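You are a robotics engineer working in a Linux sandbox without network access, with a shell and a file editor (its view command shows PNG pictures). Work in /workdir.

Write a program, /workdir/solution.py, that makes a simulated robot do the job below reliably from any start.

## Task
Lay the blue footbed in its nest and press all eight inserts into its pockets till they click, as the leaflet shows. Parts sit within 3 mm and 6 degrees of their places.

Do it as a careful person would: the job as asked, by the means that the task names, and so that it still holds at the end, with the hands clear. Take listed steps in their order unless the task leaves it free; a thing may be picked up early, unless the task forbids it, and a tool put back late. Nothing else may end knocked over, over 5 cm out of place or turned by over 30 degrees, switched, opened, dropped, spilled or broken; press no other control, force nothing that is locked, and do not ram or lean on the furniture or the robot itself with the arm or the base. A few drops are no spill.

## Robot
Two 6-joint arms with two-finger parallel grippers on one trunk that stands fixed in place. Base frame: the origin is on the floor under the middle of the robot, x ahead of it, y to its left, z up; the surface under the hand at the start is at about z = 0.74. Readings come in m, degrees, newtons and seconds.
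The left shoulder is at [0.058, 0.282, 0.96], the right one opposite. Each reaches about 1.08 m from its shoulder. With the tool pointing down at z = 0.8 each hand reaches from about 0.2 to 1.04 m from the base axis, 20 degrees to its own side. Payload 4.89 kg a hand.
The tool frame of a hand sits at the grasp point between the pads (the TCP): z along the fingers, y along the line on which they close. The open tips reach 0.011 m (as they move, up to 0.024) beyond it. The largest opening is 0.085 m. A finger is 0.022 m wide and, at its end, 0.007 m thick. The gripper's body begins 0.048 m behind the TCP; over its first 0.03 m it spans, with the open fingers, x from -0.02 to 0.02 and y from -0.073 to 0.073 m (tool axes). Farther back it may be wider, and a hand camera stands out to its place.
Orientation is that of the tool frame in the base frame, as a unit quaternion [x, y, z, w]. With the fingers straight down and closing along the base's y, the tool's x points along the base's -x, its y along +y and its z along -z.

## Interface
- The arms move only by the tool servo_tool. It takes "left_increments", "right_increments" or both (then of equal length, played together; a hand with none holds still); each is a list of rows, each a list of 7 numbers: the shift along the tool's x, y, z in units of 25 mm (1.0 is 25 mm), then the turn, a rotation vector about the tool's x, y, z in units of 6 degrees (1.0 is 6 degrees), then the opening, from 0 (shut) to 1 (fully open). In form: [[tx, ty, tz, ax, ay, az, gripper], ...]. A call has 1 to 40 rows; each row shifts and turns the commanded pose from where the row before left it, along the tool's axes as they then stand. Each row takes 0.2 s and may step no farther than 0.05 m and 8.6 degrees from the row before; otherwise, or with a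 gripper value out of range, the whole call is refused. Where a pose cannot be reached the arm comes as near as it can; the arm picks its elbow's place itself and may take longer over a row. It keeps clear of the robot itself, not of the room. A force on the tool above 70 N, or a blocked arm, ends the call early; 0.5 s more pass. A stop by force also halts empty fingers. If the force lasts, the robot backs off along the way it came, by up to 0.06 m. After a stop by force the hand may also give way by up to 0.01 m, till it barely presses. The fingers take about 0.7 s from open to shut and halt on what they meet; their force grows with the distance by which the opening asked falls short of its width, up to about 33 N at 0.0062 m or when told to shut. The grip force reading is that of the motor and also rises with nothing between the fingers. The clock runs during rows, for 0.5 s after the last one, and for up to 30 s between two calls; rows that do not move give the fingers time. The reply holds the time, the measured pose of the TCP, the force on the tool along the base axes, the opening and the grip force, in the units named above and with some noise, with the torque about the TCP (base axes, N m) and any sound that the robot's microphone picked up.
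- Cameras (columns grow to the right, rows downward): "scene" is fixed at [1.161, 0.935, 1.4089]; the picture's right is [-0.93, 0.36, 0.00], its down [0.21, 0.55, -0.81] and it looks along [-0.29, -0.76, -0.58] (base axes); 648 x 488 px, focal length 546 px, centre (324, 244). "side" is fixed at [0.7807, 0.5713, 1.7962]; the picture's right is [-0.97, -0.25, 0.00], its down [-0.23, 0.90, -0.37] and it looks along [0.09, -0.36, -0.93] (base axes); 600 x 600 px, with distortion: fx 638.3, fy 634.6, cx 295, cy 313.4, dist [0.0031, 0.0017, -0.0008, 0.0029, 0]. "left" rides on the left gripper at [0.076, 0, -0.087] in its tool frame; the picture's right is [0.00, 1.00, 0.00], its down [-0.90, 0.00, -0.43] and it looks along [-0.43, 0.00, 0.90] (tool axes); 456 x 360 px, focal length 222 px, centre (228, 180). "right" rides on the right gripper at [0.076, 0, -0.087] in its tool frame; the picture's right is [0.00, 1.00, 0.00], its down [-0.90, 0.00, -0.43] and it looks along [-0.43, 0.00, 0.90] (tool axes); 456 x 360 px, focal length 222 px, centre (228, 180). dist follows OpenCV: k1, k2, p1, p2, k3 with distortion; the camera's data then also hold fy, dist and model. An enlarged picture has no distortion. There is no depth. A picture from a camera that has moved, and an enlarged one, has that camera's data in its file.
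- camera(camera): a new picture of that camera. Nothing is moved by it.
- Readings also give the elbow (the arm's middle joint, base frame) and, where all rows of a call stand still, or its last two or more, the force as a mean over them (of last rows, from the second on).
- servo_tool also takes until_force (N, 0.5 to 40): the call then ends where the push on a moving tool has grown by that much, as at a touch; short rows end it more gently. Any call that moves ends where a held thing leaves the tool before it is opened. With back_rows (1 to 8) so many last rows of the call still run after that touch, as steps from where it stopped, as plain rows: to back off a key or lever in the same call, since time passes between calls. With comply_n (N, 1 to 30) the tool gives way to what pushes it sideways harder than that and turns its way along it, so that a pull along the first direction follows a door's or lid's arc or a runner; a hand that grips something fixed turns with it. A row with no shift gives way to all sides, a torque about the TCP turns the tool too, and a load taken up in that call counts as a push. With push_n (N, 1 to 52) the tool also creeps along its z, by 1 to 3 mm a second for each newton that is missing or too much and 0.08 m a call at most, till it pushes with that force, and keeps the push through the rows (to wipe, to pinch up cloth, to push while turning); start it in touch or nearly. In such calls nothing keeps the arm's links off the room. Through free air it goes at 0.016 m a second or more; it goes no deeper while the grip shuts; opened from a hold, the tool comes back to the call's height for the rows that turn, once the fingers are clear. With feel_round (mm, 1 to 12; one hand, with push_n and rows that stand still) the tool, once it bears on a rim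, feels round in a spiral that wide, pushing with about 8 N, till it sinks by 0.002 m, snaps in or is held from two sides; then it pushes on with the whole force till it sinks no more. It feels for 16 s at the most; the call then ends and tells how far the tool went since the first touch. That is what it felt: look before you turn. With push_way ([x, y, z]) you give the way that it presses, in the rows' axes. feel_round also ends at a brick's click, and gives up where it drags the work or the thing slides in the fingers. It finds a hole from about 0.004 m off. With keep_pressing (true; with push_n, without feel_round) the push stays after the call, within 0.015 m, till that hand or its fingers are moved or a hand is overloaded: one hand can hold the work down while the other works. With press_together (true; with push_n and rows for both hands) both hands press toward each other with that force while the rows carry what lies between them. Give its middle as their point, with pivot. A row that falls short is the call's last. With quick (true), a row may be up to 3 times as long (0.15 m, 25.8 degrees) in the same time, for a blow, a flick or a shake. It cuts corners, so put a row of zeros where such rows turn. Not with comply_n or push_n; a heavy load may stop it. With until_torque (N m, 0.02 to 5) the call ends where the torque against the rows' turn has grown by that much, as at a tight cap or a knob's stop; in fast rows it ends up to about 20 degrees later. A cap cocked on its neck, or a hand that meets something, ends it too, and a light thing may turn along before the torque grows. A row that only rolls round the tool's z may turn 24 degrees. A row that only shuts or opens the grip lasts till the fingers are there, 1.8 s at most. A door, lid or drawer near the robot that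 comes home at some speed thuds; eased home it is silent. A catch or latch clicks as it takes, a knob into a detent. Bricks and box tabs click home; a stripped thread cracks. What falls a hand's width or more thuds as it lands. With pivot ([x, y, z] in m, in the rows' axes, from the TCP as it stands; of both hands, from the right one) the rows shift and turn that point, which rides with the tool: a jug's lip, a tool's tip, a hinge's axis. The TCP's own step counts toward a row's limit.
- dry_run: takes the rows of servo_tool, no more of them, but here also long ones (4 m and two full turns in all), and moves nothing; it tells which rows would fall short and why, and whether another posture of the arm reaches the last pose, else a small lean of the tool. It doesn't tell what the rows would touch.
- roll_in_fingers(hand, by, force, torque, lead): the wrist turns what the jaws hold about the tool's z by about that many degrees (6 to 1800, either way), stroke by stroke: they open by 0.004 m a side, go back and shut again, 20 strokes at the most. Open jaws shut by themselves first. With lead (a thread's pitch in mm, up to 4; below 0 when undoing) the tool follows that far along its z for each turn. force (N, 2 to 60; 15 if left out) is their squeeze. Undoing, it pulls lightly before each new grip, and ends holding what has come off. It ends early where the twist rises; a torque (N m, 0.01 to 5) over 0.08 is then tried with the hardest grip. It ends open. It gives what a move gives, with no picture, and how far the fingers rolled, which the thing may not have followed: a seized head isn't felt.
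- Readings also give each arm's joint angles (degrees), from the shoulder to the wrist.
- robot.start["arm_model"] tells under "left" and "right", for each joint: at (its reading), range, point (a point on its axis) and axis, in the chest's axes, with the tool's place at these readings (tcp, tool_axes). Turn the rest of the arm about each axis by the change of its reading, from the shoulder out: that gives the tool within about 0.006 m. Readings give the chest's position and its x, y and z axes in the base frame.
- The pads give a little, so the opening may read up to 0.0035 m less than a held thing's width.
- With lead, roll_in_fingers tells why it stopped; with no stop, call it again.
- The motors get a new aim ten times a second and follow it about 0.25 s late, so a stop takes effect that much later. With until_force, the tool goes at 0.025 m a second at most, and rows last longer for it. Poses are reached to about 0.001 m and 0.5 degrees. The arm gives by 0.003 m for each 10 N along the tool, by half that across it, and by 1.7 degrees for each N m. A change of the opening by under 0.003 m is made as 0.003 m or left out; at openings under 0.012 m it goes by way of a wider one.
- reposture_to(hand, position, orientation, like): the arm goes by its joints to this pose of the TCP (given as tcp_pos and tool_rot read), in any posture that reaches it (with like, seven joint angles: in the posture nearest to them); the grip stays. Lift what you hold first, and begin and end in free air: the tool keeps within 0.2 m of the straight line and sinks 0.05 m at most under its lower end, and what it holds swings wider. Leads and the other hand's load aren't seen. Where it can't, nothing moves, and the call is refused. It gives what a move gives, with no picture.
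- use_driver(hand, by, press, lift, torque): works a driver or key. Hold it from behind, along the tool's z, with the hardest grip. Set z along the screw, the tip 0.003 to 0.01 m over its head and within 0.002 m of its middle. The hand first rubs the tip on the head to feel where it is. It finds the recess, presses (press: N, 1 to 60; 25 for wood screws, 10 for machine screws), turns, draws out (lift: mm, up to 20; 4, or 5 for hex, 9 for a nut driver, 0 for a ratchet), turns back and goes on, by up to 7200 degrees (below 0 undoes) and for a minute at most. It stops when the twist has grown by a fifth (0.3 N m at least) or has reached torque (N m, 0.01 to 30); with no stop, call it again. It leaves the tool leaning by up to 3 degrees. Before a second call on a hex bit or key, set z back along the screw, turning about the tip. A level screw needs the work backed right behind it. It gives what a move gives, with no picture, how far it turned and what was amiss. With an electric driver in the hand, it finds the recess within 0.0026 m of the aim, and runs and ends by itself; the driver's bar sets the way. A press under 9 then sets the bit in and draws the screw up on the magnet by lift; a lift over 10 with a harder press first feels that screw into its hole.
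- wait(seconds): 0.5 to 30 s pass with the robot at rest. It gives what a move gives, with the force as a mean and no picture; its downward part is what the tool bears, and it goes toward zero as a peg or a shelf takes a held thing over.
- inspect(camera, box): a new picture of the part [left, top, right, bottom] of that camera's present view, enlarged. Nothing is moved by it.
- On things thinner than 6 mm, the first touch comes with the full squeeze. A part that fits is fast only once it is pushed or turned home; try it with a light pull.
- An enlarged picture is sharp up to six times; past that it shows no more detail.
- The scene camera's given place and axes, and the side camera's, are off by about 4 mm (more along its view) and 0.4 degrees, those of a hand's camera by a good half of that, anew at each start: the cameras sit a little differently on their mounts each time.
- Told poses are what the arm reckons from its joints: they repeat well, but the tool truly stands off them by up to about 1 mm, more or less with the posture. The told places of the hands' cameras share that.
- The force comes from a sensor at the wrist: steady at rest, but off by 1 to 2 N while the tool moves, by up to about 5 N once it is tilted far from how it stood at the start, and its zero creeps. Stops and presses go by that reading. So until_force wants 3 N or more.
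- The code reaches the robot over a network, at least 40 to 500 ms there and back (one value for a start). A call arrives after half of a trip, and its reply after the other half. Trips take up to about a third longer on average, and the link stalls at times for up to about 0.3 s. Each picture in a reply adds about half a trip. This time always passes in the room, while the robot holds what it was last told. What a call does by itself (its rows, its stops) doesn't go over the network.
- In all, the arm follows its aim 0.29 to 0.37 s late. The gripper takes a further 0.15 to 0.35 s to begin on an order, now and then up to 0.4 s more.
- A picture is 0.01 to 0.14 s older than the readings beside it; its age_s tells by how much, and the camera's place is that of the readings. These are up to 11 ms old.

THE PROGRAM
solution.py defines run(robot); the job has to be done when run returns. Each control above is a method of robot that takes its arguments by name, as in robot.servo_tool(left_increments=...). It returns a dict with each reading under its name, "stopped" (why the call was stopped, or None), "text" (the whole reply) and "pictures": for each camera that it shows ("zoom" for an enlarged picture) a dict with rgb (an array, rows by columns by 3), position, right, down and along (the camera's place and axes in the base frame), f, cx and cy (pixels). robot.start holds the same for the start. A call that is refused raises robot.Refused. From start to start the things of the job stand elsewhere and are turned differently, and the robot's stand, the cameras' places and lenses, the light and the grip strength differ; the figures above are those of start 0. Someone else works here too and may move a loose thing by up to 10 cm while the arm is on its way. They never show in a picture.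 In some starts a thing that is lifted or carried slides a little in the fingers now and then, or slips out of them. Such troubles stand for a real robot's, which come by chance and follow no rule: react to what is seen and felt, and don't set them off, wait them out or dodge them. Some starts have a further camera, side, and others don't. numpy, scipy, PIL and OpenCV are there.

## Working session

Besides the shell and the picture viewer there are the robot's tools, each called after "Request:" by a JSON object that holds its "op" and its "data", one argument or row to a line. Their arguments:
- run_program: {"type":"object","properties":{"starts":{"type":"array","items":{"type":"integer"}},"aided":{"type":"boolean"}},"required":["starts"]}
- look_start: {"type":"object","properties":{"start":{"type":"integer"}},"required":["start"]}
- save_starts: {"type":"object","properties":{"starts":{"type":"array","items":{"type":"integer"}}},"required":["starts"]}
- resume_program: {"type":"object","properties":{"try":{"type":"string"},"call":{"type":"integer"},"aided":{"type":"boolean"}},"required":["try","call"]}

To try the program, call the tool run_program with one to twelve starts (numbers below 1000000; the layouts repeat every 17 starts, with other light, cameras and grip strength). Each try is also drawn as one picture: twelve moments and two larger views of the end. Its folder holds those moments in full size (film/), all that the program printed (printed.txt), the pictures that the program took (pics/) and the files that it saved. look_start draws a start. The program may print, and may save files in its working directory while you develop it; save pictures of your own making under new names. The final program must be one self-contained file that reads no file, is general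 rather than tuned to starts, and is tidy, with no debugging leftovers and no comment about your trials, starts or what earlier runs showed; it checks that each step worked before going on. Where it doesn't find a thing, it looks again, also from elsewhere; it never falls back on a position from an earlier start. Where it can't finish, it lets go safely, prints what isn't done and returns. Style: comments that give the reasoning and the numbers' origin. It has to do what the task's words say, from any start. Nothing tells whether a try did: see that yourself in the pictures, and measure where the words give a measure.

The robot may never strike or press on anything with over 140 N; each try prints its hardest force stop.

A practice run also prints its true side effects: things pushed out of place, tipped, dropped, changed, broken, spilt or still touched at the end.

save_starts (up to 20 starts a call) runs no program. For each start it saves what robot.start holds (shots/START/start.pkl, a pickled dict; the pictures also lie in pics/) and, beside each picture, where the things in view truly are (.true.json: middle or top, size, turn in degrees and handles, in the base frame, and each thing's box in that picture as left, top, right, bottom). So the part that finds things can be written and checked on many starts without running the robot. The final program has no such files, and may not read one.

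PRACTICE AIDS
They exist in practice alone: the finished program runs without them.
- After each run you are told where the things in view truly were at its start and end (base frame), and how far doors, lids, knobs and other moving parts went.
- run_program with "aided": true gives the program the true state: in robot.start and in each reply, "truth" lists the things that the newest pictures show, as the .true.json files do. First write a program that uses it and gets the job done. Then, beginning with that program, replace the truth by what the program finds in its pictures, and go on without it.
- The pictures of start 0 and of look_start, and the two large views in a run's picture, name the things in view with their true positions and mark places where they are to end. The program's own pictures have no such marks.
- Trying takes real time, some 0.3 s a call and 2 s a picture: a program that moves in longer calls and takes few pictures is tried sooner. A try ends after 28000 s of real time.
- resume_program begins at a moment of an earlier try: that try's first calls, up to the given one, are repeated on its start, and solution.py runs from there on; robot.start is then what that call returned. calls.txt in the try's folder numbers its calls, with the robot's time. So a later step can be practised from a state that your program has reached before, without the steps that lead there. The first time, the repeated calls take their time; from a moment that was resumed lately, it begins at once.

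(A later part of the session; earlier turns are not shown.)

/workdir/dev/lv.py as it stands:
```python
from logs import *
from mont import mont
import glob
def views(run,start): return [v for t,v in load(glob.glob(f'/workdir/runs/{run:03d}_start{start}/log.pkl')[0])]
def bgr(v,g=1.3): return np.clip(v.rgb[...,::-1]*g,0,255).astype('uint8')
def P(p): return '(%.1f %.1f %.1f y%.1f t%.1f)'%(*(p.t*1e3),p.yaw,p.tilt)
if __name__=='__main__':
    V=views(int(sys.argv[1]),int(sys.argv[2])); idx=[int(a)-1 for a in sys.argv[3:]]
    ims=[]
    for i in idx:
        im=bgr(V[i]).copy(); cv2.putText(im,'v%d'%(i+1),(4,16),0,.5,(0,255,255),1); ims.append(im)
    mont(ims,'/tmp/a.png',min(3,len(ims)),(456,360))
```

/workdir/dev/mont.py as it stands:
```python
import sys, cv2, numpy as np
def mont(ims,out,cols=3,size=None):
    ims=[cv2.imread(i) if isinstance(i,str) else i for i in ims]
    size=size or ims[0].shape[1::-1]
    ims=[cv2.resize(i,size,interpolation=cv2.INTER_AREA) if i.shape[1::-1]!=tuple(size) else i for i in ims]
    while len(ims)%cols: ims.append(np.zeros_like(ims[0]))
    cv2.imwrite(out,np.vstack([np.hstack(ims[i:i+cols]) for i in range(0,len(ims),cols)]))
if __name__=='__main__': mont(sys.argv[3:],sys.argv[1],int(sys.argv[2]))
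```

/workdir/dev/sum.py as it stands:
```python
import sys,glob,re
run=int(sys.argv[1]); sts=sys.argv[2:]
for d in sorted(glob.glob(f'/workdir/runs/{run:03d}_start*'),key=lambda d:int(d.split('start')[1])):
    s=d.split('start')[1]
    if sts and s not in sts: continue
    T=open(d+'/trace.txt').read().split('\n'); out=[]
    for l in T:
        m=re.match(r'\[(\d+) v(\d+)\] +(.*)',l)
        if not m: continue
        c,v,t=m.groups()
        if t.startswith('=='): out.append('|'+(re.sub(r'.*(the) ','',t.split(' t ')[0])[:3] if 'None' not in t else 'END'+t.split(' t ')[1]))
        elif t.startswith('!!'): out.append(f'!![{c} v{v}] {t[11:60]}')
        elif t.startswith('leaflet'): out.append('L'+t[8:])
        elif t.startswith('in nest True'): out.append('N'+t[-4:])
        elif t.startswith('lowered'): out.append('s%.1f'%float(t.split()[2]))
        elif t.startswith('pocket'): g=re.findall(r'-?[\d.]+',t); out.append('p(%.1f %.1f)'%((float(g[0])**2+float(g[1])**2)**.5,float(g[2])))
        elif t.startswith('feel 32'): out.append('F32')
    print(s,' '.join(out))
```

```bash
cd /workdir && python3 dev/sum.py 14; sed -n 1,140p runs/014_start10/trace.txt | cut -c1-190
```

```text
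3 |nes L0.78 L0.85 |foo s7.2 |foo s1.4 |foo N0.92 |hee s0.7 p(0.2 1.4) |hee s0.7 p(0.5 1.1) |fir s1.8 p(0.3 1.2) |sec s0.5 p(0.3 1.1) |yel s3.5 s2.8 s0.2 p(0.3 2.5) |gre s0.4 p(0.3 1.4) |pin s-0.0 p(0.3 1.2) |pur s-0.9 p(0.8 2.2) |foo N0.92 |END498.3
6 |nes L0.91 L0.89 |foo s2.5 |foo s0.7 |foo N0.87 |hee s-0.6 p(0.5 1.8) |hee s-0.1 p(0.5 1.1) |fir !![106 v34] there is no way to take it |foo N0.88 |fir !![116 v39] there is no way to take it |foo N0.88 |fir s0.4 p(0.5 1.4) |sec s0.7 p(0.1 1.2) |yel s-0.8 p(0.3 2.0) |gre s0.1 p(0.7 1.8) |pin s0.7 p(0.2 1.3) |pur s-0.3 p(1.2 2.8) |foo N0.90 |END616.5
7 |nes L0.84 L0.81 |foo s1.9 |foo s1.1 |foo N0.83 |hee s3.0 s3.1 s3.0 s2.4 p(1.2 4.5) |hee s0.2 p(0.4 1.3) |fir s-0.6 p(0.9 2.1) |sec s-0.3 p(0.1 1.8) |yel s1.8 p(1.2 3.1) |gre s2.3 p(0.5 2.0) |pin s1.3 p(0.2 1.7) |pur s0.2 p(1.3 3.0) |foo N0.83 |END581.2
10 |nes L0.82 L0.84 |foo !![30 v12] the move was cut short (stopped in row 5 (left ha |foo !![41 v15] the move was cut short (stopped in row 5 (left ha |foo !![55 v19] the move was cut short (stopped in row 8 (left ha |foo !![68 v23] the fingers closed on nothing |foo !![79 v26] the fingers closed on nothing |foo !![90 v29] the fingers closed on nothing |foo !![101 v32] the fingers closed on nothing |foo !![114 v35] the move was cut short (stopped in row 3 (left ha |foo s1.4 |foo N0.79 |hee s0.7 p(0.7 3.4) |hee s-0.1 p(0.2 1.1) |fir s0.3 p(0.9 2.6) |sec s-0.5 p(0.8 2.7) |yel s-0.3 p(0.6 2.6) |gre !![263 v80] it is no longer where it was seen |foo N0.81 |gre s0.9 p(1.0 2.7) |pin s-0.4 p(0.5 3.2) |pur !![326 v99] the move was cut short (stopped in row 4 (left ha |foo N0.83 |pur s-0.3 p(1.2 3.3) |foo N0.81 |END740.0
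11 |nes L0.78 L0.85 |foo s7.4 |foo s0.9 |foo N0.93 |hee s0.4 p(0.1 1.3) |hee s0.4 p(0.1 1.0) |fir s-0.1 p(0.1 1.1) |sec !![137 v42] the move was cut short (stopped in row 6 (left ha |foo N0.92 |sec s-0.3 p(0.2 1.2) |yel s-0.0 p(0.2 1.5) |gre s1.3 p(0.3 1.2) |pin s1.2 p(0.2 1.4) |pur !![239 v73] it is no longer where it was seen |foo N0.95 |pur s1.1 p(0.1 1.4) |foo N0.93 |END567.4
12 |nes L0.80 L0.80 |foo s8.5 |foo s1.1 |foo N0.84 |hee s-0.2 p(0.4 1.2) |hee s4.6 p(0.1 1.0) |fir s0.9 p(0.3 1.2) |sec s1.2 p(0.3 1.0) |yel s0.7 p(0.3 1.2) |gre s3.3 s2.3 p(0.5 1.3) |pin s-0.3 p(0.1 1.3) |pur s1.0 p(0.4 1.3) |foo N0.84 |END494.4
13 |nes L0.84 L0.82 |foo s2.3 |foo s0.8 |foo N0.87 |hee s0.2 p(0.6 2.4) |hee s4.5 p(0.2 1.3) |fir s-0.0 p(0.4 1.4) |sec !![137 v42] the move was cut short (stopped in row 9 (left ha |foo N0.85 |sec s-0.4 p(0.9 4.2) |yel s0.0 p(0.6 2.2) |gre s3.7 s0.7 p(0.5 1.9) |pin s-0.1 p(0.1 1.5) |pur s0.6 p(1.6 3.2) |foo N0.87 |END597.4
14 |nes L0.85 L0.86 |foo s2.6 |foo s1.0 |foo N0.87 |hee s-0.4 p(1.2 2.6) |hee s0.6 p(0.1 1.0) |fir s3.3 s0.2 p(0.8 2.9) |sec s1.3 p(0.3 1.5) |yel s0.1 p(0.6 2.5) |gre s1.0 p(0.4 1.9) |pin s2.0 s0.4 p(0.3 1.8) |pur s1.3 p(0.6 2.0) |foo N0.84 |END489.0
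15 |nes L0.84 L0.82 |foo s1.7 |foo s0.9 |foo N0.92 |hee !![64 v23] it is no longer where it was seen |foo N0.93 |hee s0.4 p(0.3 2.4) |hee s4.0 p(0.4 1.2) |fir s3.5 s3.7 s3.3 s3.4 p(0.4 5.9) F32 !![153 v47] it didn't click home |foo N0.94 |fir p(3.1 2.8) p(20.0 2.8) s2.9 s2.5 p(1.4 4.6) |sec s0.4 p(0.3 1.5) |yel s-0.3 p(0.4 2.2) |gre s5.1 s3.5 s4.9 s4.3 p(0.4 1.8) |pin s0.8 p(0.1 1.4) |pur s0.1 p(1.4 3.1) |foo N0.95 |END586.9
[1 v1] == find the nest t 0.0
[9 v5]  leaflet 0.82
[9 v5]  room {'leaflet': ['(996.3 75.8 741.8 y-135.1 t62.0)'], 'cloth': ['(594.9 -186.5 800.0 y0.0 t0.0)'], 'board': ['(695.9 -4.0 748.0 y44.8 t0.0)']} 221
[11 v6]   markfit d(-0.71 -1.74 -0.67 | -0.0 -0.0 -0.8) 0.92
[11 v6]  mark (889.9 206.0 751.3 y-132.8 t0.0)
[14 v6]   feel 3.0 True d(0.36 0.30 13.34 | -0.1 0.0 -0.2) F[0.1, 0.1, 0.5] op 0.0 gf 20.7
[20 v9]  calibrated (889.6 208.4 753.3 y-132.8 t0.0) d(1.63 -0.51 -1.29 | -0.1 -0.0 -0.0)
[20 v9]   markfit d(0.00 0.00 0.00 | 0.0 -0.0 0.0) 0.95
[20 v9]   markfit d(-0.00 0.00 0.00 | 0.0 -0.0 0.0) 0.95
[20 v9]   markfit d(-0.00 0.00 -0.00 | 0.0 -0.0 -0.0) 0.96
[20 v9]  leaflet 0.84
[20 v9]  room {'leaflet': ['(995.8 77.3 742.7 y-135.1 t62.0)'], 'cloth': ['(593.2 -190.9 800.7 y0.0 t0.0)'], 'board': ['(695.4 -2.5 748.7 y44.8 t0.0)']} 220
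[20 v9] == lay the footbed in its nest t 41.3
[24 v11]  exact blue (1070.2 415.2 766.1 y-49.1 t0.3) 0.75
[24 v11]  levelled d(-0.03 -0.11 -0.40 | 0.0 0.3 0.1) 0.74
[24 v11]  in nest False d(-2.23 0.23 -4.02 | 0.0 -0.0 0.1) 0.31
[24 v11]  plan 30 ('cost 9.4 w 18.4 bite 3.7', 'take', '(992.9 517.9 786.7 y-139.0 t12.0)', 'goal', '(820.0 460.0 749.7 y-64.0 t0.0)')
[28 v12]   feel 4 False d(-0.07 0.23 0.09 | 0.1 0.2 -0.2) F[0.2, 0.0, 0.5] op 33.1 gf 0.1
[29 v12]   jaws 0.0 F[1.8, -0.5, 3.0] op 17.3 gf 26.4 d(0.33 0.03 1.19 | 0.1 0.1 0.2)
[30 v12]    text: stopped in row 5 (left hand): the held thing left the tool; the commanded pose is now the measured one
[30 v12] !! SETBACK the move was cut short (stopped in row 5 (left hand): the held thing left the tool; the commanded pose is now the measured one)
[30 v12] == lay the footbed in its nest t 80.8
[35 v14]  exact blue (1053.0 410.0 766.4 y-57.0 t0.3) 0.77
[35 v14]  levelled d(-0.02 -0.10 -0.70 | -0.1 0.3 0.1) 0.76
[35 v14]  in nest False d(-0.15 -0.76 -4.03 | -0.0 0.0 -0.7) 0.13
[35 v14]  plan 30 ('cost 9.0 w 16.5 bite 3.7', 'take', '(981.5 510.2 786.6 y-116.9 t8.0)', 'goal', '(820.0 440.0 749.7 y-71.9 t0.0)')
[39 v15]   feel 4 False d(-0.12 -0.06 0.11 | -0.1 0.1 -0.2) F[0.5, 0.2, 0.5] op 31.6 gf 0.1
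[40 v15]   jaws 0.0 F[0.2, 0.1, 1.1] op 18.0 gf 26.4 d(-0.02 -0.06 0.41 | -0.1 0.1 -0.2)
[41 v15]    text: stopped in row 5 (left hand): the held thing left the tool; the commanded pose is now the measured one
[41 v15] !! SETBACK the move was cut short (stopped in row 5 (left hand): the held thing left the tool; the commanded pose is now the measured one)
[41 v15] == lay the footbed in its nest t 110.3
[48 v18]  exact blue (1012.0 392.0 769.5 y-77.8 t8.7) 0.75
[48 v18]  not level
[48 v18]  in nest False d(-0.05 -0.95 -7.84 | 0.3 -8.7 0.5) 0.09
[48 v18]  plan 30 ('cost 9.1 w 18.0 bite 3.7', 'take', '(1001.0 520.1 792.2 y-177.7 t11.3)', 'goal', '(820.0 440.0 749.7 y-77.8 t0.0)')
[52 v19]   feel 4 False d(-0.09 -0.05 -0.23 | 0.1 0.1 0.1) F[0.7, 0.6, 0.8] op 32.9 gf 0.0
[53 v19]   jaws 0.0 F[0.1, 0.3, 2.5] op 17.3 gf 26.5 d(-0.09 0.05 0.27 | 0.1 0.0 0.1)
[54 v19]  took d(-0.65 -0.06 0.02 | 0.0 0.0 -0.1) 0.91 F[1.0, 0.0, -0.8] op 13.9 gf 26.8
[55 v19]    text: stopped in row 8 (left hand): the held thing left the tool; the commanded pose is now the measured one
[55 v19] !! SETBACK the move was cut short (stopped in row 8 (left hand): the held thing left the tool; the commanded pose is now the measured one)
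[55 v19] == lay the footbed in its nest t 146.1
[62 v22]  exact blue (888.6 430.5 756.1 y-82.2 t4.7) 0.75
[62 v22]  levelled d(-0.31 -0.59 1.55 | 2.1 4.2 0.5) 0.67
[62 v22]  in nest False d(-0.54 0.80 4.00 | 0.0 0.0 0.5) 0.07
[62 v22]  plan 30 ('cost 5.5 w 15.2 bite 3.7', 'take', '(912.5 532.6 778.5 y98.4 t0.0)', 'goal', '(780.0 440.0 749.7 y-96.6 t0.0)')
[66 v23]   feel 4 False d(-0.44 -0.22 0.40 | 0.1 0.1 0.1) F[0.7, 0.4, 0.1] op 30.7 gf 0.0
[67 v23]   jaws 0.0 F[0.5, 0.0, -0.1] op 0.0 gf 21.8 d(-0.44 -0.22 0.50 | 0.1 0.1 -0.3)
[68 v23]   jaws 30.2 F[0.5, 0.6, -0.3] op 30.0 gf 0.0 d(-0.44 -0.22 0.50 | 0.1 0.1 -0.3)
[68 v23] !! SETBACK the fingers closed on nothing
[68 v23] == lay the footbed in its nest t 179.6
[73 v25]  exact blue (888.4 430.5 756.5 y-82.2 t4.5) 0.77
[73 v25]  levelled d(-0.16 -0.24 1.18 | 2.1 3.9 0.4) 0.67
[73 v25]  in nest False d(-0.95 0.08 3.99 | -0.0 0.0 0.8) 0.09
[73 v25]  plan 30 ('cost 5.5 w 14.4 bite 3.7', 'take', '(909.2 542.2 778.5 y118.3 t0.0)', 'goal', '(780.0 440.0 749.7 y-96.7 t0.0)')
[77 v26]   feel 4 False d(0.11 0.18 0.32 | -0.2 0.0 0.0) F[0.5, 0.3, 0.4] op 29.5 gf 0.0
[78 v26]   jaws 0.0 F[0.6, 0.3, 0.1] op 0.0 gf 21.7 d(0.11 0.08 0.32 | 0.3 -0.0 0.1)
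[79 v26]   jaws 29.4 F[0.6, 0.2, 0.2] op 30.0 gf 0.0 d(0.11 0.08 0.32 | 0.3 -0.0 0.1)
[79 v26] !! SETBACK the fingers closed on nothing
[79 v26] == lay the footbed in its nest t 213.6
[84 v28]  exact blue (888.1 431.0 757.0 y-82.4 t4.4) 0.75
[84 v28]  levelled d(-0.23 -0.54 0.70 | 2.6 3.6 0.6) 0.65
[84 v28]  in nest False d(0.82 0.42 4.01 | 0.0 -0.0 0.1) 0.06
[84 v28]  plan 30 ('cost 5.5 w 15.0 bite 3.7', 'take', '(902.8 550.3 778.5 y138.3 t0.0)', 'goal', '(780.0 440.0 749.7 y-96.7 t0.0)')
[88 v29]   feel 4 False d(-0.07 -0.31 -0.36 | -0.3 -0.1 0.0) F[0.7, 0.7, 0.3] op 30.4 gf 0.1
[89 v29]   jaws 0.0 F[0.5, 0.4, 0.1] op 0.0 gf 19.6 d(-0.07 -0.31 -0.36 | -0.3 -0.1 0.0)
[90 v29]   jaws 30.0 F[0.5, 0.2, 0.1] op 30.0 gf 0.1 d(-0.07 -0.31 -0.36 | -0.3 -0.1 0.0)
[90 v29] !! SETBACK the fingers closed on nothing
[90 v29] == lay the footbed in its nest t 242.9
[95 v31]  exact blue (888.5 430.6 756.4 y-82.2 t4.4) 0.74
[95 v31]  levelled d(-0.40 -0.68 1.29 | 2.3 3.8 0.6) 0.66
[95 v31]  in nest False d(-0.21 0.56 4.00 | 0.0 -0.0 -0.3) 0.06
[95 v31]  plan 30 ('cost 5.5 w 16.4 bite 3.7', 'take', '(894.6 555.7 778.4 y158.5 t0.0)', 'goal', '(780.0 440.0 749.7 y-96.5 t0.0)')
[99 v32]   feel 4 False d(0.54 -0.05 0.07 | -0.1 0.0 -0.2) F[0.5, 0.4, 0.5] op 31.9 gf 0.1
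[100 v32]   jaws 0.0 F[0.4, 0.0, 0.4] op 0.0 gf 21.6 d(0.54 -0.05 0.17 | -0.1 0.0 -0.2)
[101 v32]   jaws 31.4 F[0.4, 0.6, 0.3] op 31.9 gf 0.0 d(0.54 -0.05 0.17 | -0.1 0.0 -0.2)
[101 v32] !! SETBACK the fingers closed on nothing
[101 v32] == lay the footbed in its nest t 272.5
[106 v34]  exact blue (888.6 430.4 756.3 y-82.2 t4.4) 0.76
[106 v34]  not level
[106 v34]  in nest False d(0.16 0.45 5.35 | 2.1 3.9 0.3) 0.07
[106 v34]  plan 30 ('cost 8.7 w 15.2 bite 3.7', 'take', '(912.3 533.7 774.9 y97.8 t4.4)', 'goal', '(780.0 440.0 749.7 y-97.2 t0.0)')
[110 v35]   feel 4 False d(-0.31 -0.27 -0.22 | -0.0 0.1 0.1) F[0.7, -0.1, 0.6] op 30.7 gf 0.1
[111 v35]   jaws 0.0 F[0.5, 0.4, 0.9] op 14.9 gf 26.3 d(-0.31 -0.17 -0.22 | -0.0 0.1 0.1)
[112 v35]  took d(-0.62 0.92 0.01 | 0.0 0.0 -0.0) 0.93 F[0.8, 0.4, -0.3] op 13.2 gf 26.8
[114 v35]    text: stopped in row 3 (left hand): the held thing left the tool; the commanded pose is now the measured one
[114 v35] !! SETBACK the move was cut short (stopped in row 3 (left hand): the held thing left the tool; the commanded pose is now the measured one)
[114 v35] == lay the footbed in its nest t 308.1
[119 v37]  exact blue (784.9 440.3 749.9 y-101.6 t0.9) 0.75
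[119 v37]  levelled d(-0.12 -0.02 -0.28 | 0.3 0.8 0.0) 0.74
[119 v37]  in nest False d(2.97 -1.43 12.01 | -0.0 0.0 0.5) 0.08
[123 v38]   feel 4 False d(-0.58 -0.47 -0.46 | -0.3 -0.0 0.2) F[0.8, 0.1, -0.1] op 84.8 gf 0.0
[124 v38]   jaws 59.6 F[-0.1, -1.1, 4.4] op 64.0 gf 9.3 d(-0.58 -0.87 1.64 | -0.3 -0.0 0.1)
[125 v38]  took d(0.39 -0.19 0.01 | 0.1 -0.0 -0.0) 0.81 F[1.2, 0.2, -0.4] op 62.8 gf 6.6
[127 v39]  in hand d(-0.26 0.07 0.01 | 0.0 0.0 -0.5) [0.88 0.89 0.8  0.68 0.59] F[0.6, 0.6, -0.3] op 62.8 gf 6.6
[127 v39]   markfit d(-0.35 0.23 0.01 | 0.0 -0.0 -0.2) 0.97
[129 v40]  in hand d(0.07 0.10 0.01 | 0.0 0.0 -0.1) [0.9  0.91 0.82 0.71 0.6 ] F[0.2, 0.5, -0.1] op 62.8 gf 6.5
[131 v40]   feel 3.0 True d(0.23 -0.54 1.25 | -0.2 0.2 0.0) F[0.7, 0.3, 0.9] op 62.8 gf 7.0
[131 v40]   lowered short 1.40 pre [ 0.13 -0.54 -0.65] goal (889.3 208.6 760.7 y-133.0 t0.0)
[132 v40]   jaws 84.6 F[1.3, 0.3, 0.2] op 85.2 gf 0.0 d(0.23 -0.54 0.05 | -0.2 0.2 0.0)
[133 v40] == lay the footbed in its nest t 343.7
[137 v42]  exact blue (889.2 208.3 761.4 y-133.3 t1.2) 0.73
[137 v42]  levelled d(0.07 0.08 0.30 | 0.7 1.0 -0.1) 0.72
[137 v42]  in nest True d(-0.42 0.09 0.21 | -0.0 -0.0 0.7) 0.79
[137 v42] == press in the heel ring t 350.9
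[138 v42]   astray d(0.52 -0.29 1.16 | 0.1 -0.1 0.1)
[142 v45]  exact orange (629.9 2.2 757.7 y0.0 t0.3) 0.89
[142 v45]  levelled d(0.00 0.00 -0.03 | 0.1 0.2 0.0) 0.89
[142 v45]  plan 144 ('cost 3.6 w 40.8 bite 4.5', 'take', '(629.6 2.3 776.0 y-15.0 t4.0)', 'goal', '(964.1 272.6 769.7 y31.6 t0.0)')
[146 v46]   feel 4 False d(-0.10 0.20 -0.50 | -0.0 0.1 -0.1) F[1.6, 0.5, 1.1] op 51.2 gf 0.0
[147 v46]   jaws 35.8 F[0.9, 0.7, 0.9] op 38.4 gf 6.6 d(-0.10 0.20 -0.40 | -0.0 0.1 -0.1)
[148 v46]  took d(-0.33 -0.06 0.01 | 0.0 -0.0 -0.0) 0.91 F[1.0, 0.7, 0.1] op 38.4 gf 6.3
[149 v46]   astray d(-0.89 0.36 -1.59 | -0.2 -0.4 0.0)
[150 v47]  in hand d(0.45 0.14 0.02 | 0.0 0.2 0.0) [0.61 0.76 0.89 0.81 0.66] F[1.3, 0.5, -0.1] op 38.4 gf 6.4
[150 v47]  bed d(-0.30 0.22 0.00 | 0.0 -0.0 0.1) 0.77
[152 v47]   feel 3.0 False d(0.72 -0.10 0.69 | -0.1 0.4 -0.2) F[0.9, -0.1, 1.1] op 39.6 gf 9.8
[152 v47]   lowered short 0.68 pre [ 0.22 -0.1  -0.01] goal (963.7 272.9 768.1 y31.7 t0.0)
[153 v47]   jaws 45.8 F[0.5, 0.1, 0.7] op 46.0 gf 0.0 d(0.72 -0.10 0.59 | -0.1 0.4 -0.2)
[155 v48]  bed d(0.26 0.02 0.00 | 0.0 -0.0 0.1) 0.88
[155 v48]  pocket True d(0.68 0.00 3.43 | -2.3 -1.1 164.8)
[158 v48]    text: heard: snap
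[158 v48]   feel 18 False d(0.92 -0.04 12.14 | 0.1 -0.0 -0.0) F[0.6, -0.6, 17.8] op 24.4 gf 1.2
[159 v48] == press in the heel plug t 401.7
[160 v48]   astray d(0.62 -0.09 2.56 | 0.1 0.2 0.0)
[165 v51]  exact red (685.7 44.1 760.9 y0.0 t0.5) 0.94
[165 v51]  levelled d(-0.00 0.00 -0.27 | -0.5 -0.1 0.0) 0.93
[165 v51]  plan 144 ('cost 2.8 w 18.0 bite 4.5', 'take', '(685.5 44.4 780.6 y-60.0 t4.0)', 'goal', '(963.9 273.0 775.7 y16.7 t0.0)')
[169 v52]   feel 4 False d(0.37 -0.16 -0.23 | -0.2 -0.1 -0.1) F[0.4, 0.0, 1.0] op 28.1 gf 0.0
[170 v52]   jaws 13.0 F[0.7, 0.0, 0.9] op 17.3 gf 10.3 d(0.37 -0.16 -0.13 | 0.0 -0.1 -0.1)
[171 v52]  took d(-0.15 0.12 -0.01 | -0.0 -0.0 -0.0) 0.94 F[0.5, 0.8, 0.7] op 17.3 gf 10.0
[173 v53]  in hand d(-0.18 0.01 -0.02 | 0.0 0.0 0.0) [0.43 0.61 0.73 0.76] F[0.6, 0.2, 0.8] op 17.3 gf 10.5
[173 v53]  bed d(-0.30 0.06 0.00 | 0.0 -0.0 0.0) 0.88
[175 v53]   feel 3.0 True d(-0.17 -0.50 -0.11 | 0.2 0.2 0.2) F[0.0, 0.4, 1.4] op 17.5 gf 11.2
[175 v53]   lowered short -0.11 pre [ 0.03 -0.5  -0.01] goal (963.6 273.1 770.2 y16.8 t0.0)
[176 v53]   jaws 23.0 F[0.3, 0.3, 0.9] op 22.8 gf 0.1 d(-0.17 -0.40 -0.21 | 0.2 0.2 0.2)
[178 v54]  bed d(0.06 -0.40 0.00 | 0.0 -0.0 -0.1) 0.86
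[178 v54]  pocket True d(-0.15 -0.16 1.10 | -0.3 0.2 150.3)
[181 v54]    text: heard: snap
[181 v54]   feel 18 True d(-0.53 -0.27 12.24 | -0.1 -0.2 0.3) F[0.3, 0.3, 3.0] op 0.0 gf 17.1
[182 v54] == press in the first arch rib t 445.1
[183 v54]   astray d(-0.17 -0.07 -1.74 | 0.1 -0.3 0.2)
```

View /workdir/runs/014_start10/film.png

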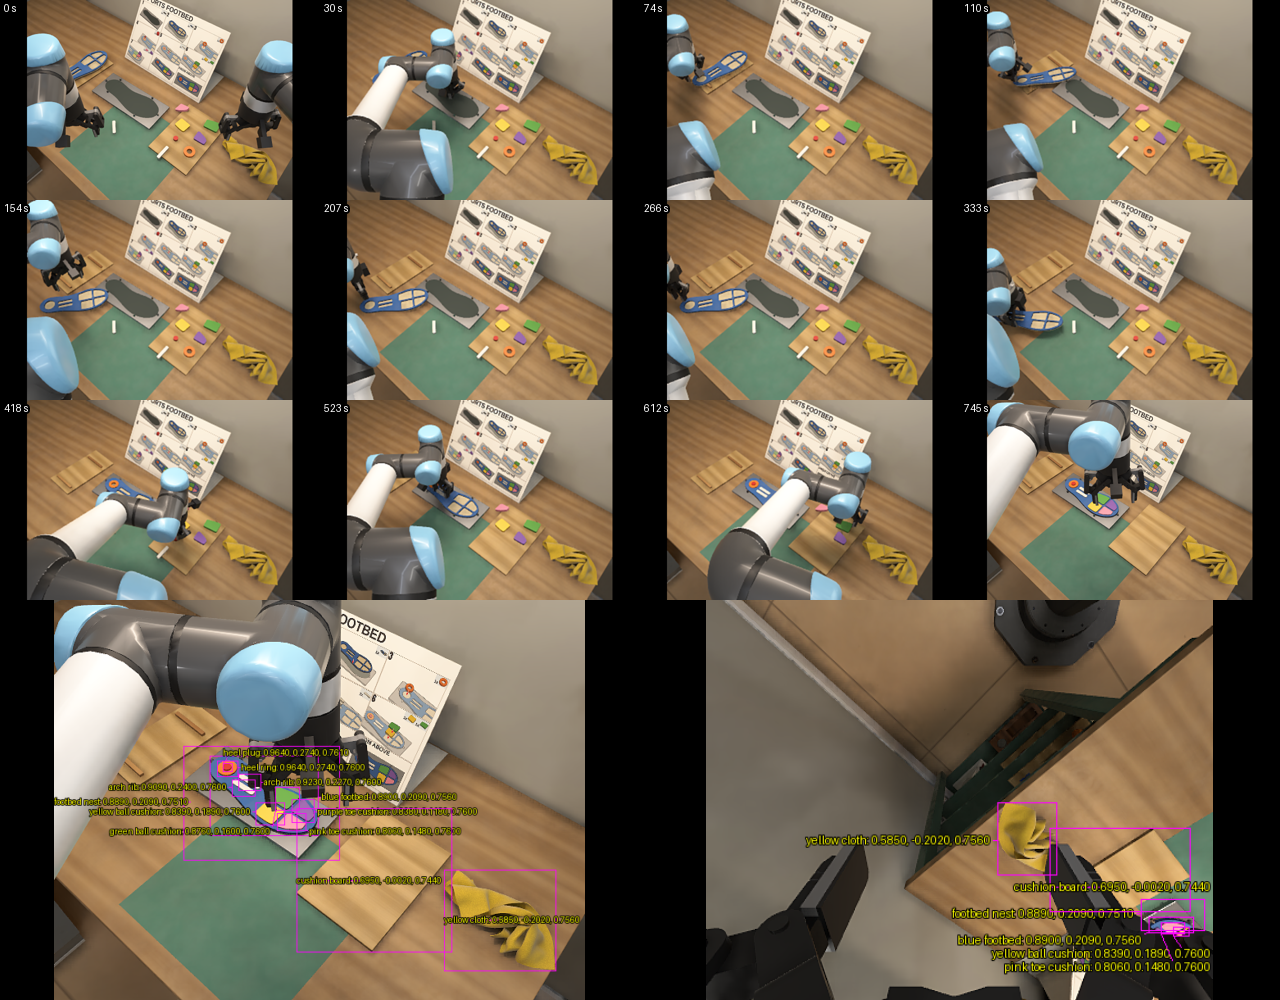

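```bash
cd /workdir && for d in runs/01[1-4]_start*; do echo "$d"; grep -A7 -m1 "bite 3.7\|bite 5.5" $d/trace.txt | grep -v "feel 4\|astray" | cut -c1-150 | sed 's/^\[[0-9 v]*\]//' | awk '/plan/{print $3,$4,$6,$8,$11,$12,$13,$14,$15} /jaws 0/{print "  jaws",$3,$4,$5,$7,$9} /took/{print "  took",$(NF-6),$(NF-5),$(NF-4),$(NF-2),$NF} /lowered/{print "  short",$3} /SETBACK/{print}' | tr '\n' ' '; echo; done 2>&1 | paste - - | cut -c6-230
```

```text
011_start0	('cost 12.5 18.4 3.7', 506.4 786.6 y-138.6 t24.3)', 'goal',   jaws F[0.4, 0.8, 0.7] 16.4 32.5   took F[0.6, 0.6, -0.7] 13.3 32.7 
012_start1	('cost 10.5 18.1 3.7', 600.5 785.4 y-147.8 t23.9)', 'goal',   jaws F[1.1, 0.0, 0.1] 15.5 31.6   took F[0.8, 0.2, -1.5] 12.8 32.0 
012_start12	('cost 10.8 17.3 3.7', 448.2 785.2 y-135.3 t15.9)', 'goal',   jaws F[1.0, -0.7, 2.4] 16.4 32.6   took F[-0.1, 0.1, -0.9] 12.7 32.7 
012_start16	('cost 10.2 18.4 3.7', 437.0 786.3 y-122.7 t11.9)', 'goal',   jaws F[0.3, 1.0, 3.0] 18.0 26.6   took F[0.0, 0.1, -0.4] 13.6 26.6 
012_start2	('cost 10.7 18.4 3.7', 470.8 785.8 y-143.6 t20.0)', 'goal',   jaws F[-1.2, -0.3, 0.6] 16.0 38.6   took F[-0.9, -0.2, -0.7] 12.8 39.2 
012_start3	
012_start4	('cost 12.3 18.4 3.7', 582.0 785.8 y-146.6 t28.1)', 'goal',   jaws F[0.0, 0.2, -0.3] 16.7 28.4   took F[0.4, 0.6, -0.9] 13.7 28.8 
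012_start5	('cost 10.3 18.4 3.7', 457.6 786.1 y-158.9 t20.0)', 'goal',   jaws F[-0.7, 0.8, 2.3] 16.7 32.8   took F[-0.3, 0.5, -0.2] 13.1 33.3 
012_start8	('cost 11.9 18.4 3.7', 482.5 787.5 y-152.4 t27.8)', 'goal',   jaws F[-0.6, 1.0, 1.2] 16.0 40.8   took F[-0.6, 1.4, -0.1] 12.8 41.2 
013_start12	('cost 11.3 15.4 3.7', 403.3 785.3 y154.6 t16.0)', 'goal',   jaws F[0.8, -1.5, 3.5] 12.5 32.4   took F[-0.1, -1.1, -0.6] 9.9 32.8   short 8.36 
013_start2	('cost 11.2 17.3 3.7', 475.4 786.6 y-163.2 t23.6)', 'goal',   jaws F[-1.2, -0.5, 0.5] 14.8 38.3   took F[-1.0, -0.3, -0.4] 12.4 38.7   short 1.95 
013_start3	('cost 10.8 15.4 3.7', 422.4 785.6 y162.8 t16.0)', 'goal',   jaws F[0.1, 0.7, 3.0] 11.5 39.2   took F[-0.7, 1.3, -0.3] 10.0 39.6   short 6.75 
013_start6	('cost 11.6 18.0 3.7', 470.8 786.1 y-152.5 t16.0)', 'goal',   jaws F[-0.6, 0.4, 1.6] 17.2 35.5   took F[0.4, -0.1, -1.4] 13.3 36.0   short 2.06 
013_start7	('cost 7.7 17.3 3.7', 542.3 785.8 y-126.2 t0.0)', 'goal',   jaws F[-0.1, 0.4, -0.4] 17.7 44.6   took F[-0.2, -0.1, -1.4] 14.0 44.6   short 2.08 
013_start9	('cost 7.7 14.9 3.7', 392.2 786.4 y-62.3 t0.0)', 'goal',   jaws F[-0.5, 0.0, 1.3] 15.9 30.2   took F[0.2, 0.1, -0.3] 13.3 30.6   short 1.63 
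014_start10	('cost 9.4 18.4 3.7', 517.9 786.7 y-139.0 t12.0)', 'goal',   jaws F[1.8, -0.5, 3.0] 17.3 26.4  !! SETBACK the move was cut short (stopped in row 5 (left hand): the held thing left the tool; the commanded pose is n
014_start11	('cost 13.1 18.0 3.7', 492.4 786.6 y-159.3 t24.0)', 'goal',   jaws F[0.3, -0.2, 2.0] 15.7 40.8   took F[0.9, 0.5, -0.3] 12.8 40.3   short 7.41 
014_start12	('cost 11.3 15.4 3.7', 403.3 785.5 y154.7 t16.0)', 'goal',   jaws F[0.8, -1.2, 3.6] 12.5 32.5   took F[-1.2, -0.1, 0.7] 9.9 32.8   short 8.49 
014_start13	('cost 12.1 15.6 3.7', 460.3 786.8 y-170.9 t24.0)', 'goal',   jaws F[-0.2, -0.2, 1.3] 13.6 38.0   took F[0.0, -0.2, -0.2] 11.2 37.9   short 2.31 
014_start14	('cost 10.1 18.0 3.7', 455.3 785.4 y-129.9 t12.0)', 'goal',   jaws F[-0.4, -0.6, 1.0] 18.2 23.9   took F[-0.2, 0.1, -1.5] 14.7 24.1   short 2.61 
014_start15	('cost 12.0 18.0 3.7', 617.6 786.4 y-146.4 t28.0)', 'goal',   jaws F[-1.2, 0.1, 0.0] 17.3 23.4   took F[-0.8, 0.1, -1.6] 14.3 24.1   short 1.69 
014_start3	('cost 10.8 15.4 3.7', 422.8 786.0 y162.8 t16.0)', 'goal',   jaws F[0.7, 0.3, 2.8] 11.8 39.8   took F[-0.3, 1.0, -1.3] 10.0 39.5   short 7.22 
014_start6	('cost 11.7 18.0 3.7', 470.6 786.0 y-152.4 t16.0)', 'goal',   jaws F[0.5, 0.7, 1.5] 17.7 35.7   took F[0.1, 0.3, -0.8] 13.3 35.9   short 2.55 
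014_start7	('cost 7.7 17.3 3.7', 542.3 785.5 y-126.2 t0.0)', 'goal',   jaws F[0.6, 0.2, -0.2] 17.7 44.3   took F[0.1, -0.1, -1.6] 14.0 44.3   short 1.88 
```

```bash
cd /workdir && ls runs/014_start10/film | head -20; grep -h "footbed" -A12 shots/10/pics/000_left.true.json | head -60; cat runs/014_start10/calls.txt | sed -n 26,32p | cut -c1-250
```

```text
00_0s.png
01_30s.png
02_74s.png
03_110s.png
04_154s.png
05_207s.png
06_266s.png
07_333s.png
08_418s.png
09_523s.png
10_612s.png
11_745s.png
{"time_s": 0.0, "things": [{"name": "footbed nest", "centre": [0.889, 0.209, 0.751], "size": [0.31, 0.13, 0.023], "yaw": -132.0, "tilt": 0, "foot_top_z": [0.74, 0.763], "box": [121, 211, 245, 316]}, {"name": "blue footbed", "centre": [1.069, 0.416, 0.76], "size": [0.275, 0.101, 0.009], "yaw": -49.0, "tilt": 0, "foot_top_z": [0.756, 0.765], "box": [223, 301, 315, 334]}, {"name": "heel ring", "centre": [0.629, 0.003, 0.752], "size": [0.04, 0.04, 0.009], "yaw": -135.0, "tilt": 0, "foot_top_z": [0.748, 0.757], "box": [21, 148, 51, 172]}, {"name": "arch rib", "centre": [0.76, 0.27, 0.744], "size": [0.056, 0.012, 0.009], "yaw": -177.0, "tilt": 0, "foot_top_z": [0.74, 0.749], "box": [195, 208, 204, 234]}, {"name": "arch rib", "centre": [0.635, 0.096, 0.752], "size": [0.056, 0.012, 0.009], "yaw": 135.0, "tilt": 0, "foot_top_z": [0.748, 0.757], "box": [80, 150, 105, 177]}, {"name": "green ball cushion", "centre": [0.731, -0.099, 0.752], "size": [0.054, 0.042, 0.009], "yaw": -127.0, "tilt": 0, "foot_top_z": [0.748, 0.757], "box": [0, 199, 21, 223]}, {"name": "yellow ball cushion", "centre": [0.741, 0.013, 0.752], "size": [0.046, 0.041, 0.009], "yaw": -141.0, "tilt": 0, "foot_top_z": [0.748, 0.757], "box": [46, 202, 79, 229]}, {"name": "purple toe cushion", "centre": [0.68, -0.048, 0.752],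 "size": [0.045, 0.037, 0.009], "yaw": -130.0, "tilt": 0, "foot_top_z": [0.748, 0.757], "box": [3, 172, 35, 201]}, {"name": "pink toe cushion", "centre": [0.818, 0.003, 0.751], "size": [0.045, 0.039, 0.009], "yaw": -140.0, "tilt": 18, "foot_top_z": [0.739, 0.763], "box": [54, 241, 87, 256]}, {"name": "heel plug", "centre": [0.685, 0.045, 0.754], "size": [0.018, 0.018, 0.012], "yaw": 67.0, "tilt": 0, "foot_top_z": [0.748, 0.76], "box": [63, 184, 77, 196]}, {"name": "yellow cloth", "centre": [0.585, -0.202, 0.756], "corners": [[0.491, -0.271, 0.741], [0.555, -0.282, 0.744], [0.678, -0.148, 0.765], [0.645, -0.115, 0.761]], "top_z": 0.796, "own_corners": [[0.551, -0.174, 0.759], [0.491, -0.271, 0.741], [0.587, -0.136, 0.751], [0.66, -0.177, 0.745]], "lies_open": 0.23}, {"name": "cushion board", "centre": [0.695, -0.002, 0.744], "size": [0.17, 0.25, 0.008], "yaw": -135.0, "tilt": 0, "foot_top_z": [0.74, 0.748], "box": [0, 108, 128, 254]}]}
26 74.4 s camera
27 75.6 s servo_tool
28 77.8 s servo_tool
29 79.1 s servo_tool
30 80.8 s servo_tool
31 81.9 s servo_tool
32 84.0 s servo_tool
```

```bash
cd /workdir && grep -n "first arch" -A14 runs/014_start6/trace.txt | cut -c1-170 | head -60; echo ------; sed -n '/first arch/,/second arch/p' runs/014_start15/trace.txt | cut -c1-170
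```

```text
74:[101 v31] == press in the first arch rib t 249.8
75-[106 v34]  exact white (616.0 120.9 748.7 y16.3 t2.0) 0.93
76-[106 v34]  exact white (616.1 119.4 749.8 y16.4 t12.8) 0.58
77-[106 v34]  levelled d(0.02 -0.01 0.01 | 2.0 0.4 0.0) 0.89
78-[106 v34]  plan 12 None
79-[106 v34]  plan 60 None
80-[106 v34] !! SETBACK there is no way to take it
81-[106 v34] == lay the footbed in its nest t 260.1
82-[111 v36]  exact blue (879.1 219.0 760.9 y-80.2 t0.2) 0.83
83-[111 v36]  levelled d(0.03 -0.08 -0.13 | 0.2 0.2 0.1) 0.83
84-[111 v36]  in nest True d(-0.60 -0.95 0.22 | 0.0 -0.0 0.8) 0.88
85:[111 v36] == press in the first arch rib t 280.4
86-[116 v39]  exact white (615.8 120.8 748.6 y16.2 t1.3) 0.94
87-[116 v39]  exact white (614.9 122.0 749.4 y16.3 t9.6) 0.56
88-[116 v39]  levelled d(-0.01 -0.02 0.12 | 1.2 0.3 0.0) 0.92
89-[116 v39]  plan 12 None
90-[116 v39]  plan 60 None
91-[116 v39] !! SETBACK there is no way to take it
92-[116 v39] == lay the footbed in its nest t 292.9
93-[121 v41]  exact blue (878.9 219.0 761.0 y-80.1 t0.1) 0.81
94-[121 v41]  levelled d(-0.00 -0.03 -0.24 | 0.1 0.0 0.0) 0.81
95-[121 v41]  in nest True d(-0.32 -0.34 0.06 | -0.0 -0.0 0.7) 0.88
96:[121 v41] == press in the first arch rib t 314.8
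97-[126 v44]  exact white (616.4 120.5 747.4 y16.5 t1.5) 0.93
98-[126 v44]  exact white (616.2 121.8 747.3 y16.6 t7.5) 0.55
99-[126 v44]  levelled d(0.08 -0.08 1.33 | 1.1 1.1 -0.2) 0.88
100-[126 v44]  plan 12 ('cost 2.8 w 55.8 bite 4.5', 'take', '(616.5 120.4 764.6 y106.3 t0.0)', 'goal', '(884.2 256.5 768.8 y99.9 t0.0)')
101-[130 v45]   feel 4 False d(0.14 -0.04 0.20 | 0.1 0.3 0.2) F[0.0, 0.2, 0.7] op 66.5 gf 0.1
102-[131 v45]   jaws 50.8 F[-0.2, 0.1, 0.4] op 54.7 gf 13.0 d(0.14 -0.04 0.30 | 0.1 0.3 0.2)
103-[132 v45]  took d(-0.55 0.69 -0.03 | -0.0 -0.0 -0.2) 0.75 F[-0.1, 0.9, -0.2] op 54.7 gf 13.0
104-[134 v46]  in hand d(-0.48 -0.01 -0.03 | 0.0 1.0 -0.5) [0.8  0.89 0.89 0.88] F[-0.8, 0.3, 0.1] op 54.7 gf 12.6
105-[134 v46]  bed d(0.02 0.31 -0.00 | -0.0 -0.0 0.0) 0.94
106-[136 v46]   feel 3.0 False d(-0.05 -0.66 0.41 | -0.2 0.3 0.1) F[0.2, -0.1, 0.3] op 55.9 gf 17.4
107-[136 v46]   lowered short 0.41 pre [ 0.35 -0.46 -0.29] goal (884.2 256.8 766.4 y99.9 t0.0)
108-[137 v46]   jaws 60.8 F[0.3, 0.2, 0.3] op 61.2 gf 0.0 d(-0.05 -0.56 0.41 | -0.2 0.3 0.1)
109-[139 v47]  bed d(0.09 -0.47 0.00 | 0.0 -0.0 0.0) 0.92
110-[139 v47]  pocket True d(-0.39 -0.32 1.38 | -0.6 0.3 179.7)
------
[117 v38] == press in the first arch rib t 257.9
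[118 v38]   astray d(0.24 0.62 -2.62 | -0.1 -0.3 -0.1)
[123 v41]  exact white (620.8 187.8 754.0 y88.9 t14.7) 0.96
[123 v41]  exact white (622.4 187.5 755.0 y89.4 t10.5) 0.60
[123 v41]  not level
[123 v41]  plan 12 ('cost 3.8 w 11.9 bite 4.5', 'take', '(617.3 191.3 773.4 y-91.1 t14.7)', 'goal', '(945.6 331.0 768.8 y45.6 t0.0)')
[127 v42]   feel 4 False d(-0.46 -0.58 0.34 | 0.1 0.0 -0.2) F[-0.2, 1.4, 0.1] op 21.6 gf 0.1
[128 v42]   jaws 6.9 F[0.0, 1.5, 0.1] op 11.6 gf 10.4 d(-0.56 -0.58 0.44 | 0.1 0.0 -0.2)
[129 v42]  took d(-0.01 0.05 0.01 | 0.0 -0.0 0.1) 0.90 F[-0.3, 1.3, -0.9] op 11.6 gf 10.7
[131 v43]  in hand d(3.01 0.05 0.03 | 0.0 -0.4 0.3) [0.26 0.45 0.71] F[-0.3, 0.6, -0.2] op 11.6 gf 10.6
[131 v43]  bed d(0.10 -0.12 -0.00 | -0.0 0.0 0.1) 0.92
[133 v43]   feel 3.0 True d(-0.17 -0.24 3.51 | 0.2 -0.2 0.0) F[-0.4, 0.6, 0.6] op 11.9 gf 11.4
[133 v43]   lowered short 3.50 pre [-0.27 -0.04  0.31] goal (945.7 330.9 766.3 y45.7 t0.0)
[135 v44]  in hand d(0.36 -0.01 -0.00 | 0.0 0.0 -0.1) [0.31 0.46 0.74] F[-0.4, 0.9, -0.6] op 11.9 gf 11.1
[135 v44]  bed d(0.12 0.29 -0.00 | 0.0 0.0 -0.0) 0.94
[137 v44]   feel 3.0 True d(-0.15 -0.37 3.71 | 0.1 -0.2 0.1) F[-0.4, 0.6, 0.3] op 11.9 gf 11.0
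[137 v44]   lowered short 3.70 pre [-0.05 -0.27 -0.19] goal (945.3 330.7 766.3 y45.7 t0.0)
[139 v45]  in hand d(0.03 0.01 -0.01 | -0.0 0.1 -0.0) [0.24 0.44 0.67] F[-0.5, 0.3, -0.6] op 11.9 gf 11.2
[139 v45]  bed d(0.10 -0.03 -0.00 | 0.0 0.0 0.0) 0.95
[141 v45]   feel 3.0 True d(-0.43 -0.13 3.32 | 0.1 -0.1 0.1) F[-0.4, 0.5, 0.9] op 11.9 gf 11.0
[141 v45]   lowered short 3.31 pre [-0.33 -0.33 -0.48] goal (946.4 331.7 766.3 y45.7 t0.0)
[143 v46]  in hand d(-0.02 0.01 -0.01 | 0.0 0.1 -0.1) [0.31 0.49 0.75] F[-0.2, 1.1, -0.4] op 11.9 gf 11.0
[143 v46]  bed d(-0.03 -0.20 -0.00 | 0.0 0.0 0.0) 0.95
[145 v46]   feel 3.0 True d(-0.28 0.02 3.42 | 0.0 -0.0 0.2) F[-0.7, 0.9, 0.8] op 11.9 gf 12.0
[145 v46]   lowered short 3.42 pre [-0.28 -0.18  0.22] goal (945.9 331.0 766.3 y45.7 t0.0)
[146 v46]   jaws 16.9 F[-0.6, 0.8, 0.1] op 16.5 gf 0.1 d(-0.28 0.02 -0.00 | 0.0 -0.0 0.2)
[148 v47]  bed d(-0.42 -0.08 -0.00 | -0.0 0.0 -0.0) 0.92
[148 v47]  pocket True d(0.23 0.36 5.88 | -0.8 -0.9 179.8)
[151 v47]   feel 18 True d(0.13 -0.18 15.60 | 0.3 -0.5 0.0) F[-0.6, 0.4, 3.0] op 0.0 gf 14.4
[152 v47]   feel 32 False d(0.53 -0.08 15.10 | 0.6 -0.9 0.2) F[-9.7, 0.6, 27.2] op 0.0 gf 14.2
[153 v47] !! SETBACK it didn't click home
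[153 v47] == lay the footbed in its nest t 315.0
[158 v49]  exact blue (911.4 313.2 760.8 y-134.3 t0.2) 0.76
[158 v49]  levelled d(-0.02 -0.04 -0.06 | 0.2 0.1 0.0) 0.75
[158 v49]  in nest True d(-0.25 0.04 0.08 | -0.0 -0.0 0.5) 0.94
[158 v49] == press in the first arch rib t 323.9
[163 v52]  exact white (947.6 332.6 766.6 y45.9 t7.4) 0.86
[163 v52]  exact white (946.6 334.4 768.6 y44.6 t30.3) 0.55
[163 v52]  not level
[163 v52]  pocket False d(2.63 1.69 2.79 | 10.2 5.4 -179.6)
[163 v52]  pocket False d(16.31 -11.64 2.79 | 10.2 5.4 -179.6)
[163 v52]  plan 12 ('cost 6.9 w 11.9 bite 4.5', 'take', '(953.9 340.2 787.9 y-134.3 t3.8)', 'goal', '(944.9 330.9 768.8 y45.7 t0.0)')
[167 v53]   feel 4 False d(-0.08 -0.53 0.24 | 0.0 -0.0 0.1) F[-0.5, 1.0, 0.1] op 22.4 gf 0.1
[168 v53]   jaws 6.9 F[-0.5, 0.9, -0.2] op 11.9 gf 11.0 d(-0.08 -0.53 0.34 | 0.0 -0.0 0.1)
[169 v53]  took d(0.00 0.09 0.02 | 0.0 -0.0 -0.1) 0.88 F[-0.3, 1.2, -0.6] op 11.9 gf 11.2
[171 v54]  in hand d(2.09 -0.02 0.14 | -0.0 -0.0 0.2) [0.26 0.52 0.78] F[-0.2, 1.1, 0.1] op 11.9 gf 10.7
[171 v54]  bed d(0.32 -0.19 -0.00 | -0.0 0.0 -0.0) 0.92
[173 v54]   feel 3.0 True d(0.01 -0.46 2.94 | -0.1 -0.2 0.2) F[-0.8, 0.8, 0.5] op 11.9 gf 11.3
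[173 v54]   lowered short 2.93 pre [-0.09 -0.66  0.24] goal (945.3 330.7 766.3 y45.7 t0.0)
[175 v55]  in hand d(-0.02 0.03 -0.02 | -0.0 0.1 0.1) [0.21 0.48 0.76] F[-0.5, 1.1, -0.4] op 11.9 gf 11.2
[175 v55]  bed d(-0.13 -0.13 -0.00 | -0.0 0.0 -0.0) 0.94
[177 v55]   feel 3.0 True d(0.44 -0.76 2.44 | -0.3 -0.1 0.1) F[-0.4, 0.8, 0.8] op 11.9 gf 11.1
[177 v55]   lowered short 2.49 pre [ 0.04 -0.66 -0.26] goal (944.7 330.0 766.3 y45.7 t0.0)
[178 v55]   jaws 16.9 F[0.1, 1.2, 0.4] op 16.5 gf 0.0 d(0.34 -0.76 0.04 | -0.3 -0.1 0.1)
[180 v56]  bed d(0.08 0.13 0.00 | 0.0 0.0 -0.0) 0.94
[180 v56]  pocket True d(-1.10 -0.94 4.58 | 2.5 3.5 179.9)
[183 v56]    text: heard: snap
[183 v56]   feel 18 True d(0.17 -0.45 11.90 | -0.3 -0.2 0.0) F[-0.9, 1.0, 1.3] op 0.0 gf 19.3
[184 v56] == press in the second arch rib t 370.3
```

```bash
cd /workdir/dev && cat logs.py && python3 lv.py 14 15 42 43 47 54 55 56
```

```text
import sys; sys.path.insert(0,'/workdir/dev')
from sol import *
import pickle
def load(path):
    out=[]
    for tag,d in pickle.load(open(path,'rb')):
        if 'rgb' not in d: out.append((tag,d)); continue
        v=View.__new__(View)
        for k,x in d.items(): setattr(v,k,Pose(*x) if isinstance(x,tuple) else x)
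        v.tone=cv2.GaussianBlur(np.sqrt(v.rgb.astype(np.float32)+8),(0,0),0.8); out.append((tag,v))
    return out
def draw(v,pts,k=2,gain=1.5,shown=None):
    im=cv2.resize(np.clip(v.rgb[...,::-1]*gain,0,255).astype('uint8'),None,fx=k,fy=k,interpolation=cv2.INTER_CUBIC)
    u=(v.project(pts)+.5)*k-.5
    for i,p in enumerate(u):
        if np.abs(p).max()<5000: cv2.circle(im,tuple(np.int32(p*16)),12,(255,255,255) if shown is None or shown[i] else (0,0,255),-1,cv2.LINE_AA,4)
    return im
def load8(s):
    L=pickle.load(open(f'/workdir/runs/008_start{s}/log.pkl','rb')); out=[]
    for l in L:
        if 'p' not in l: continue
        tool=Pose(l['p'],l['R']); c=tool.inverse()@told_camera(l); v=View(l,tool,l['opening'],c.t@c.R,Pose()); v.truth=l.get('truth'); out.append((l['tag'],v))
    return out,L[-1]['things']
KIND={'heel ring':0,'heel plug':1,'arch rib':2,'yellow ball cushion':4,'green ball cushion':5,'pink toe cushion':6,'purple toe cushion':7}
np.set_printoptions(suppress=True,precision=2,linewidth=160)
```

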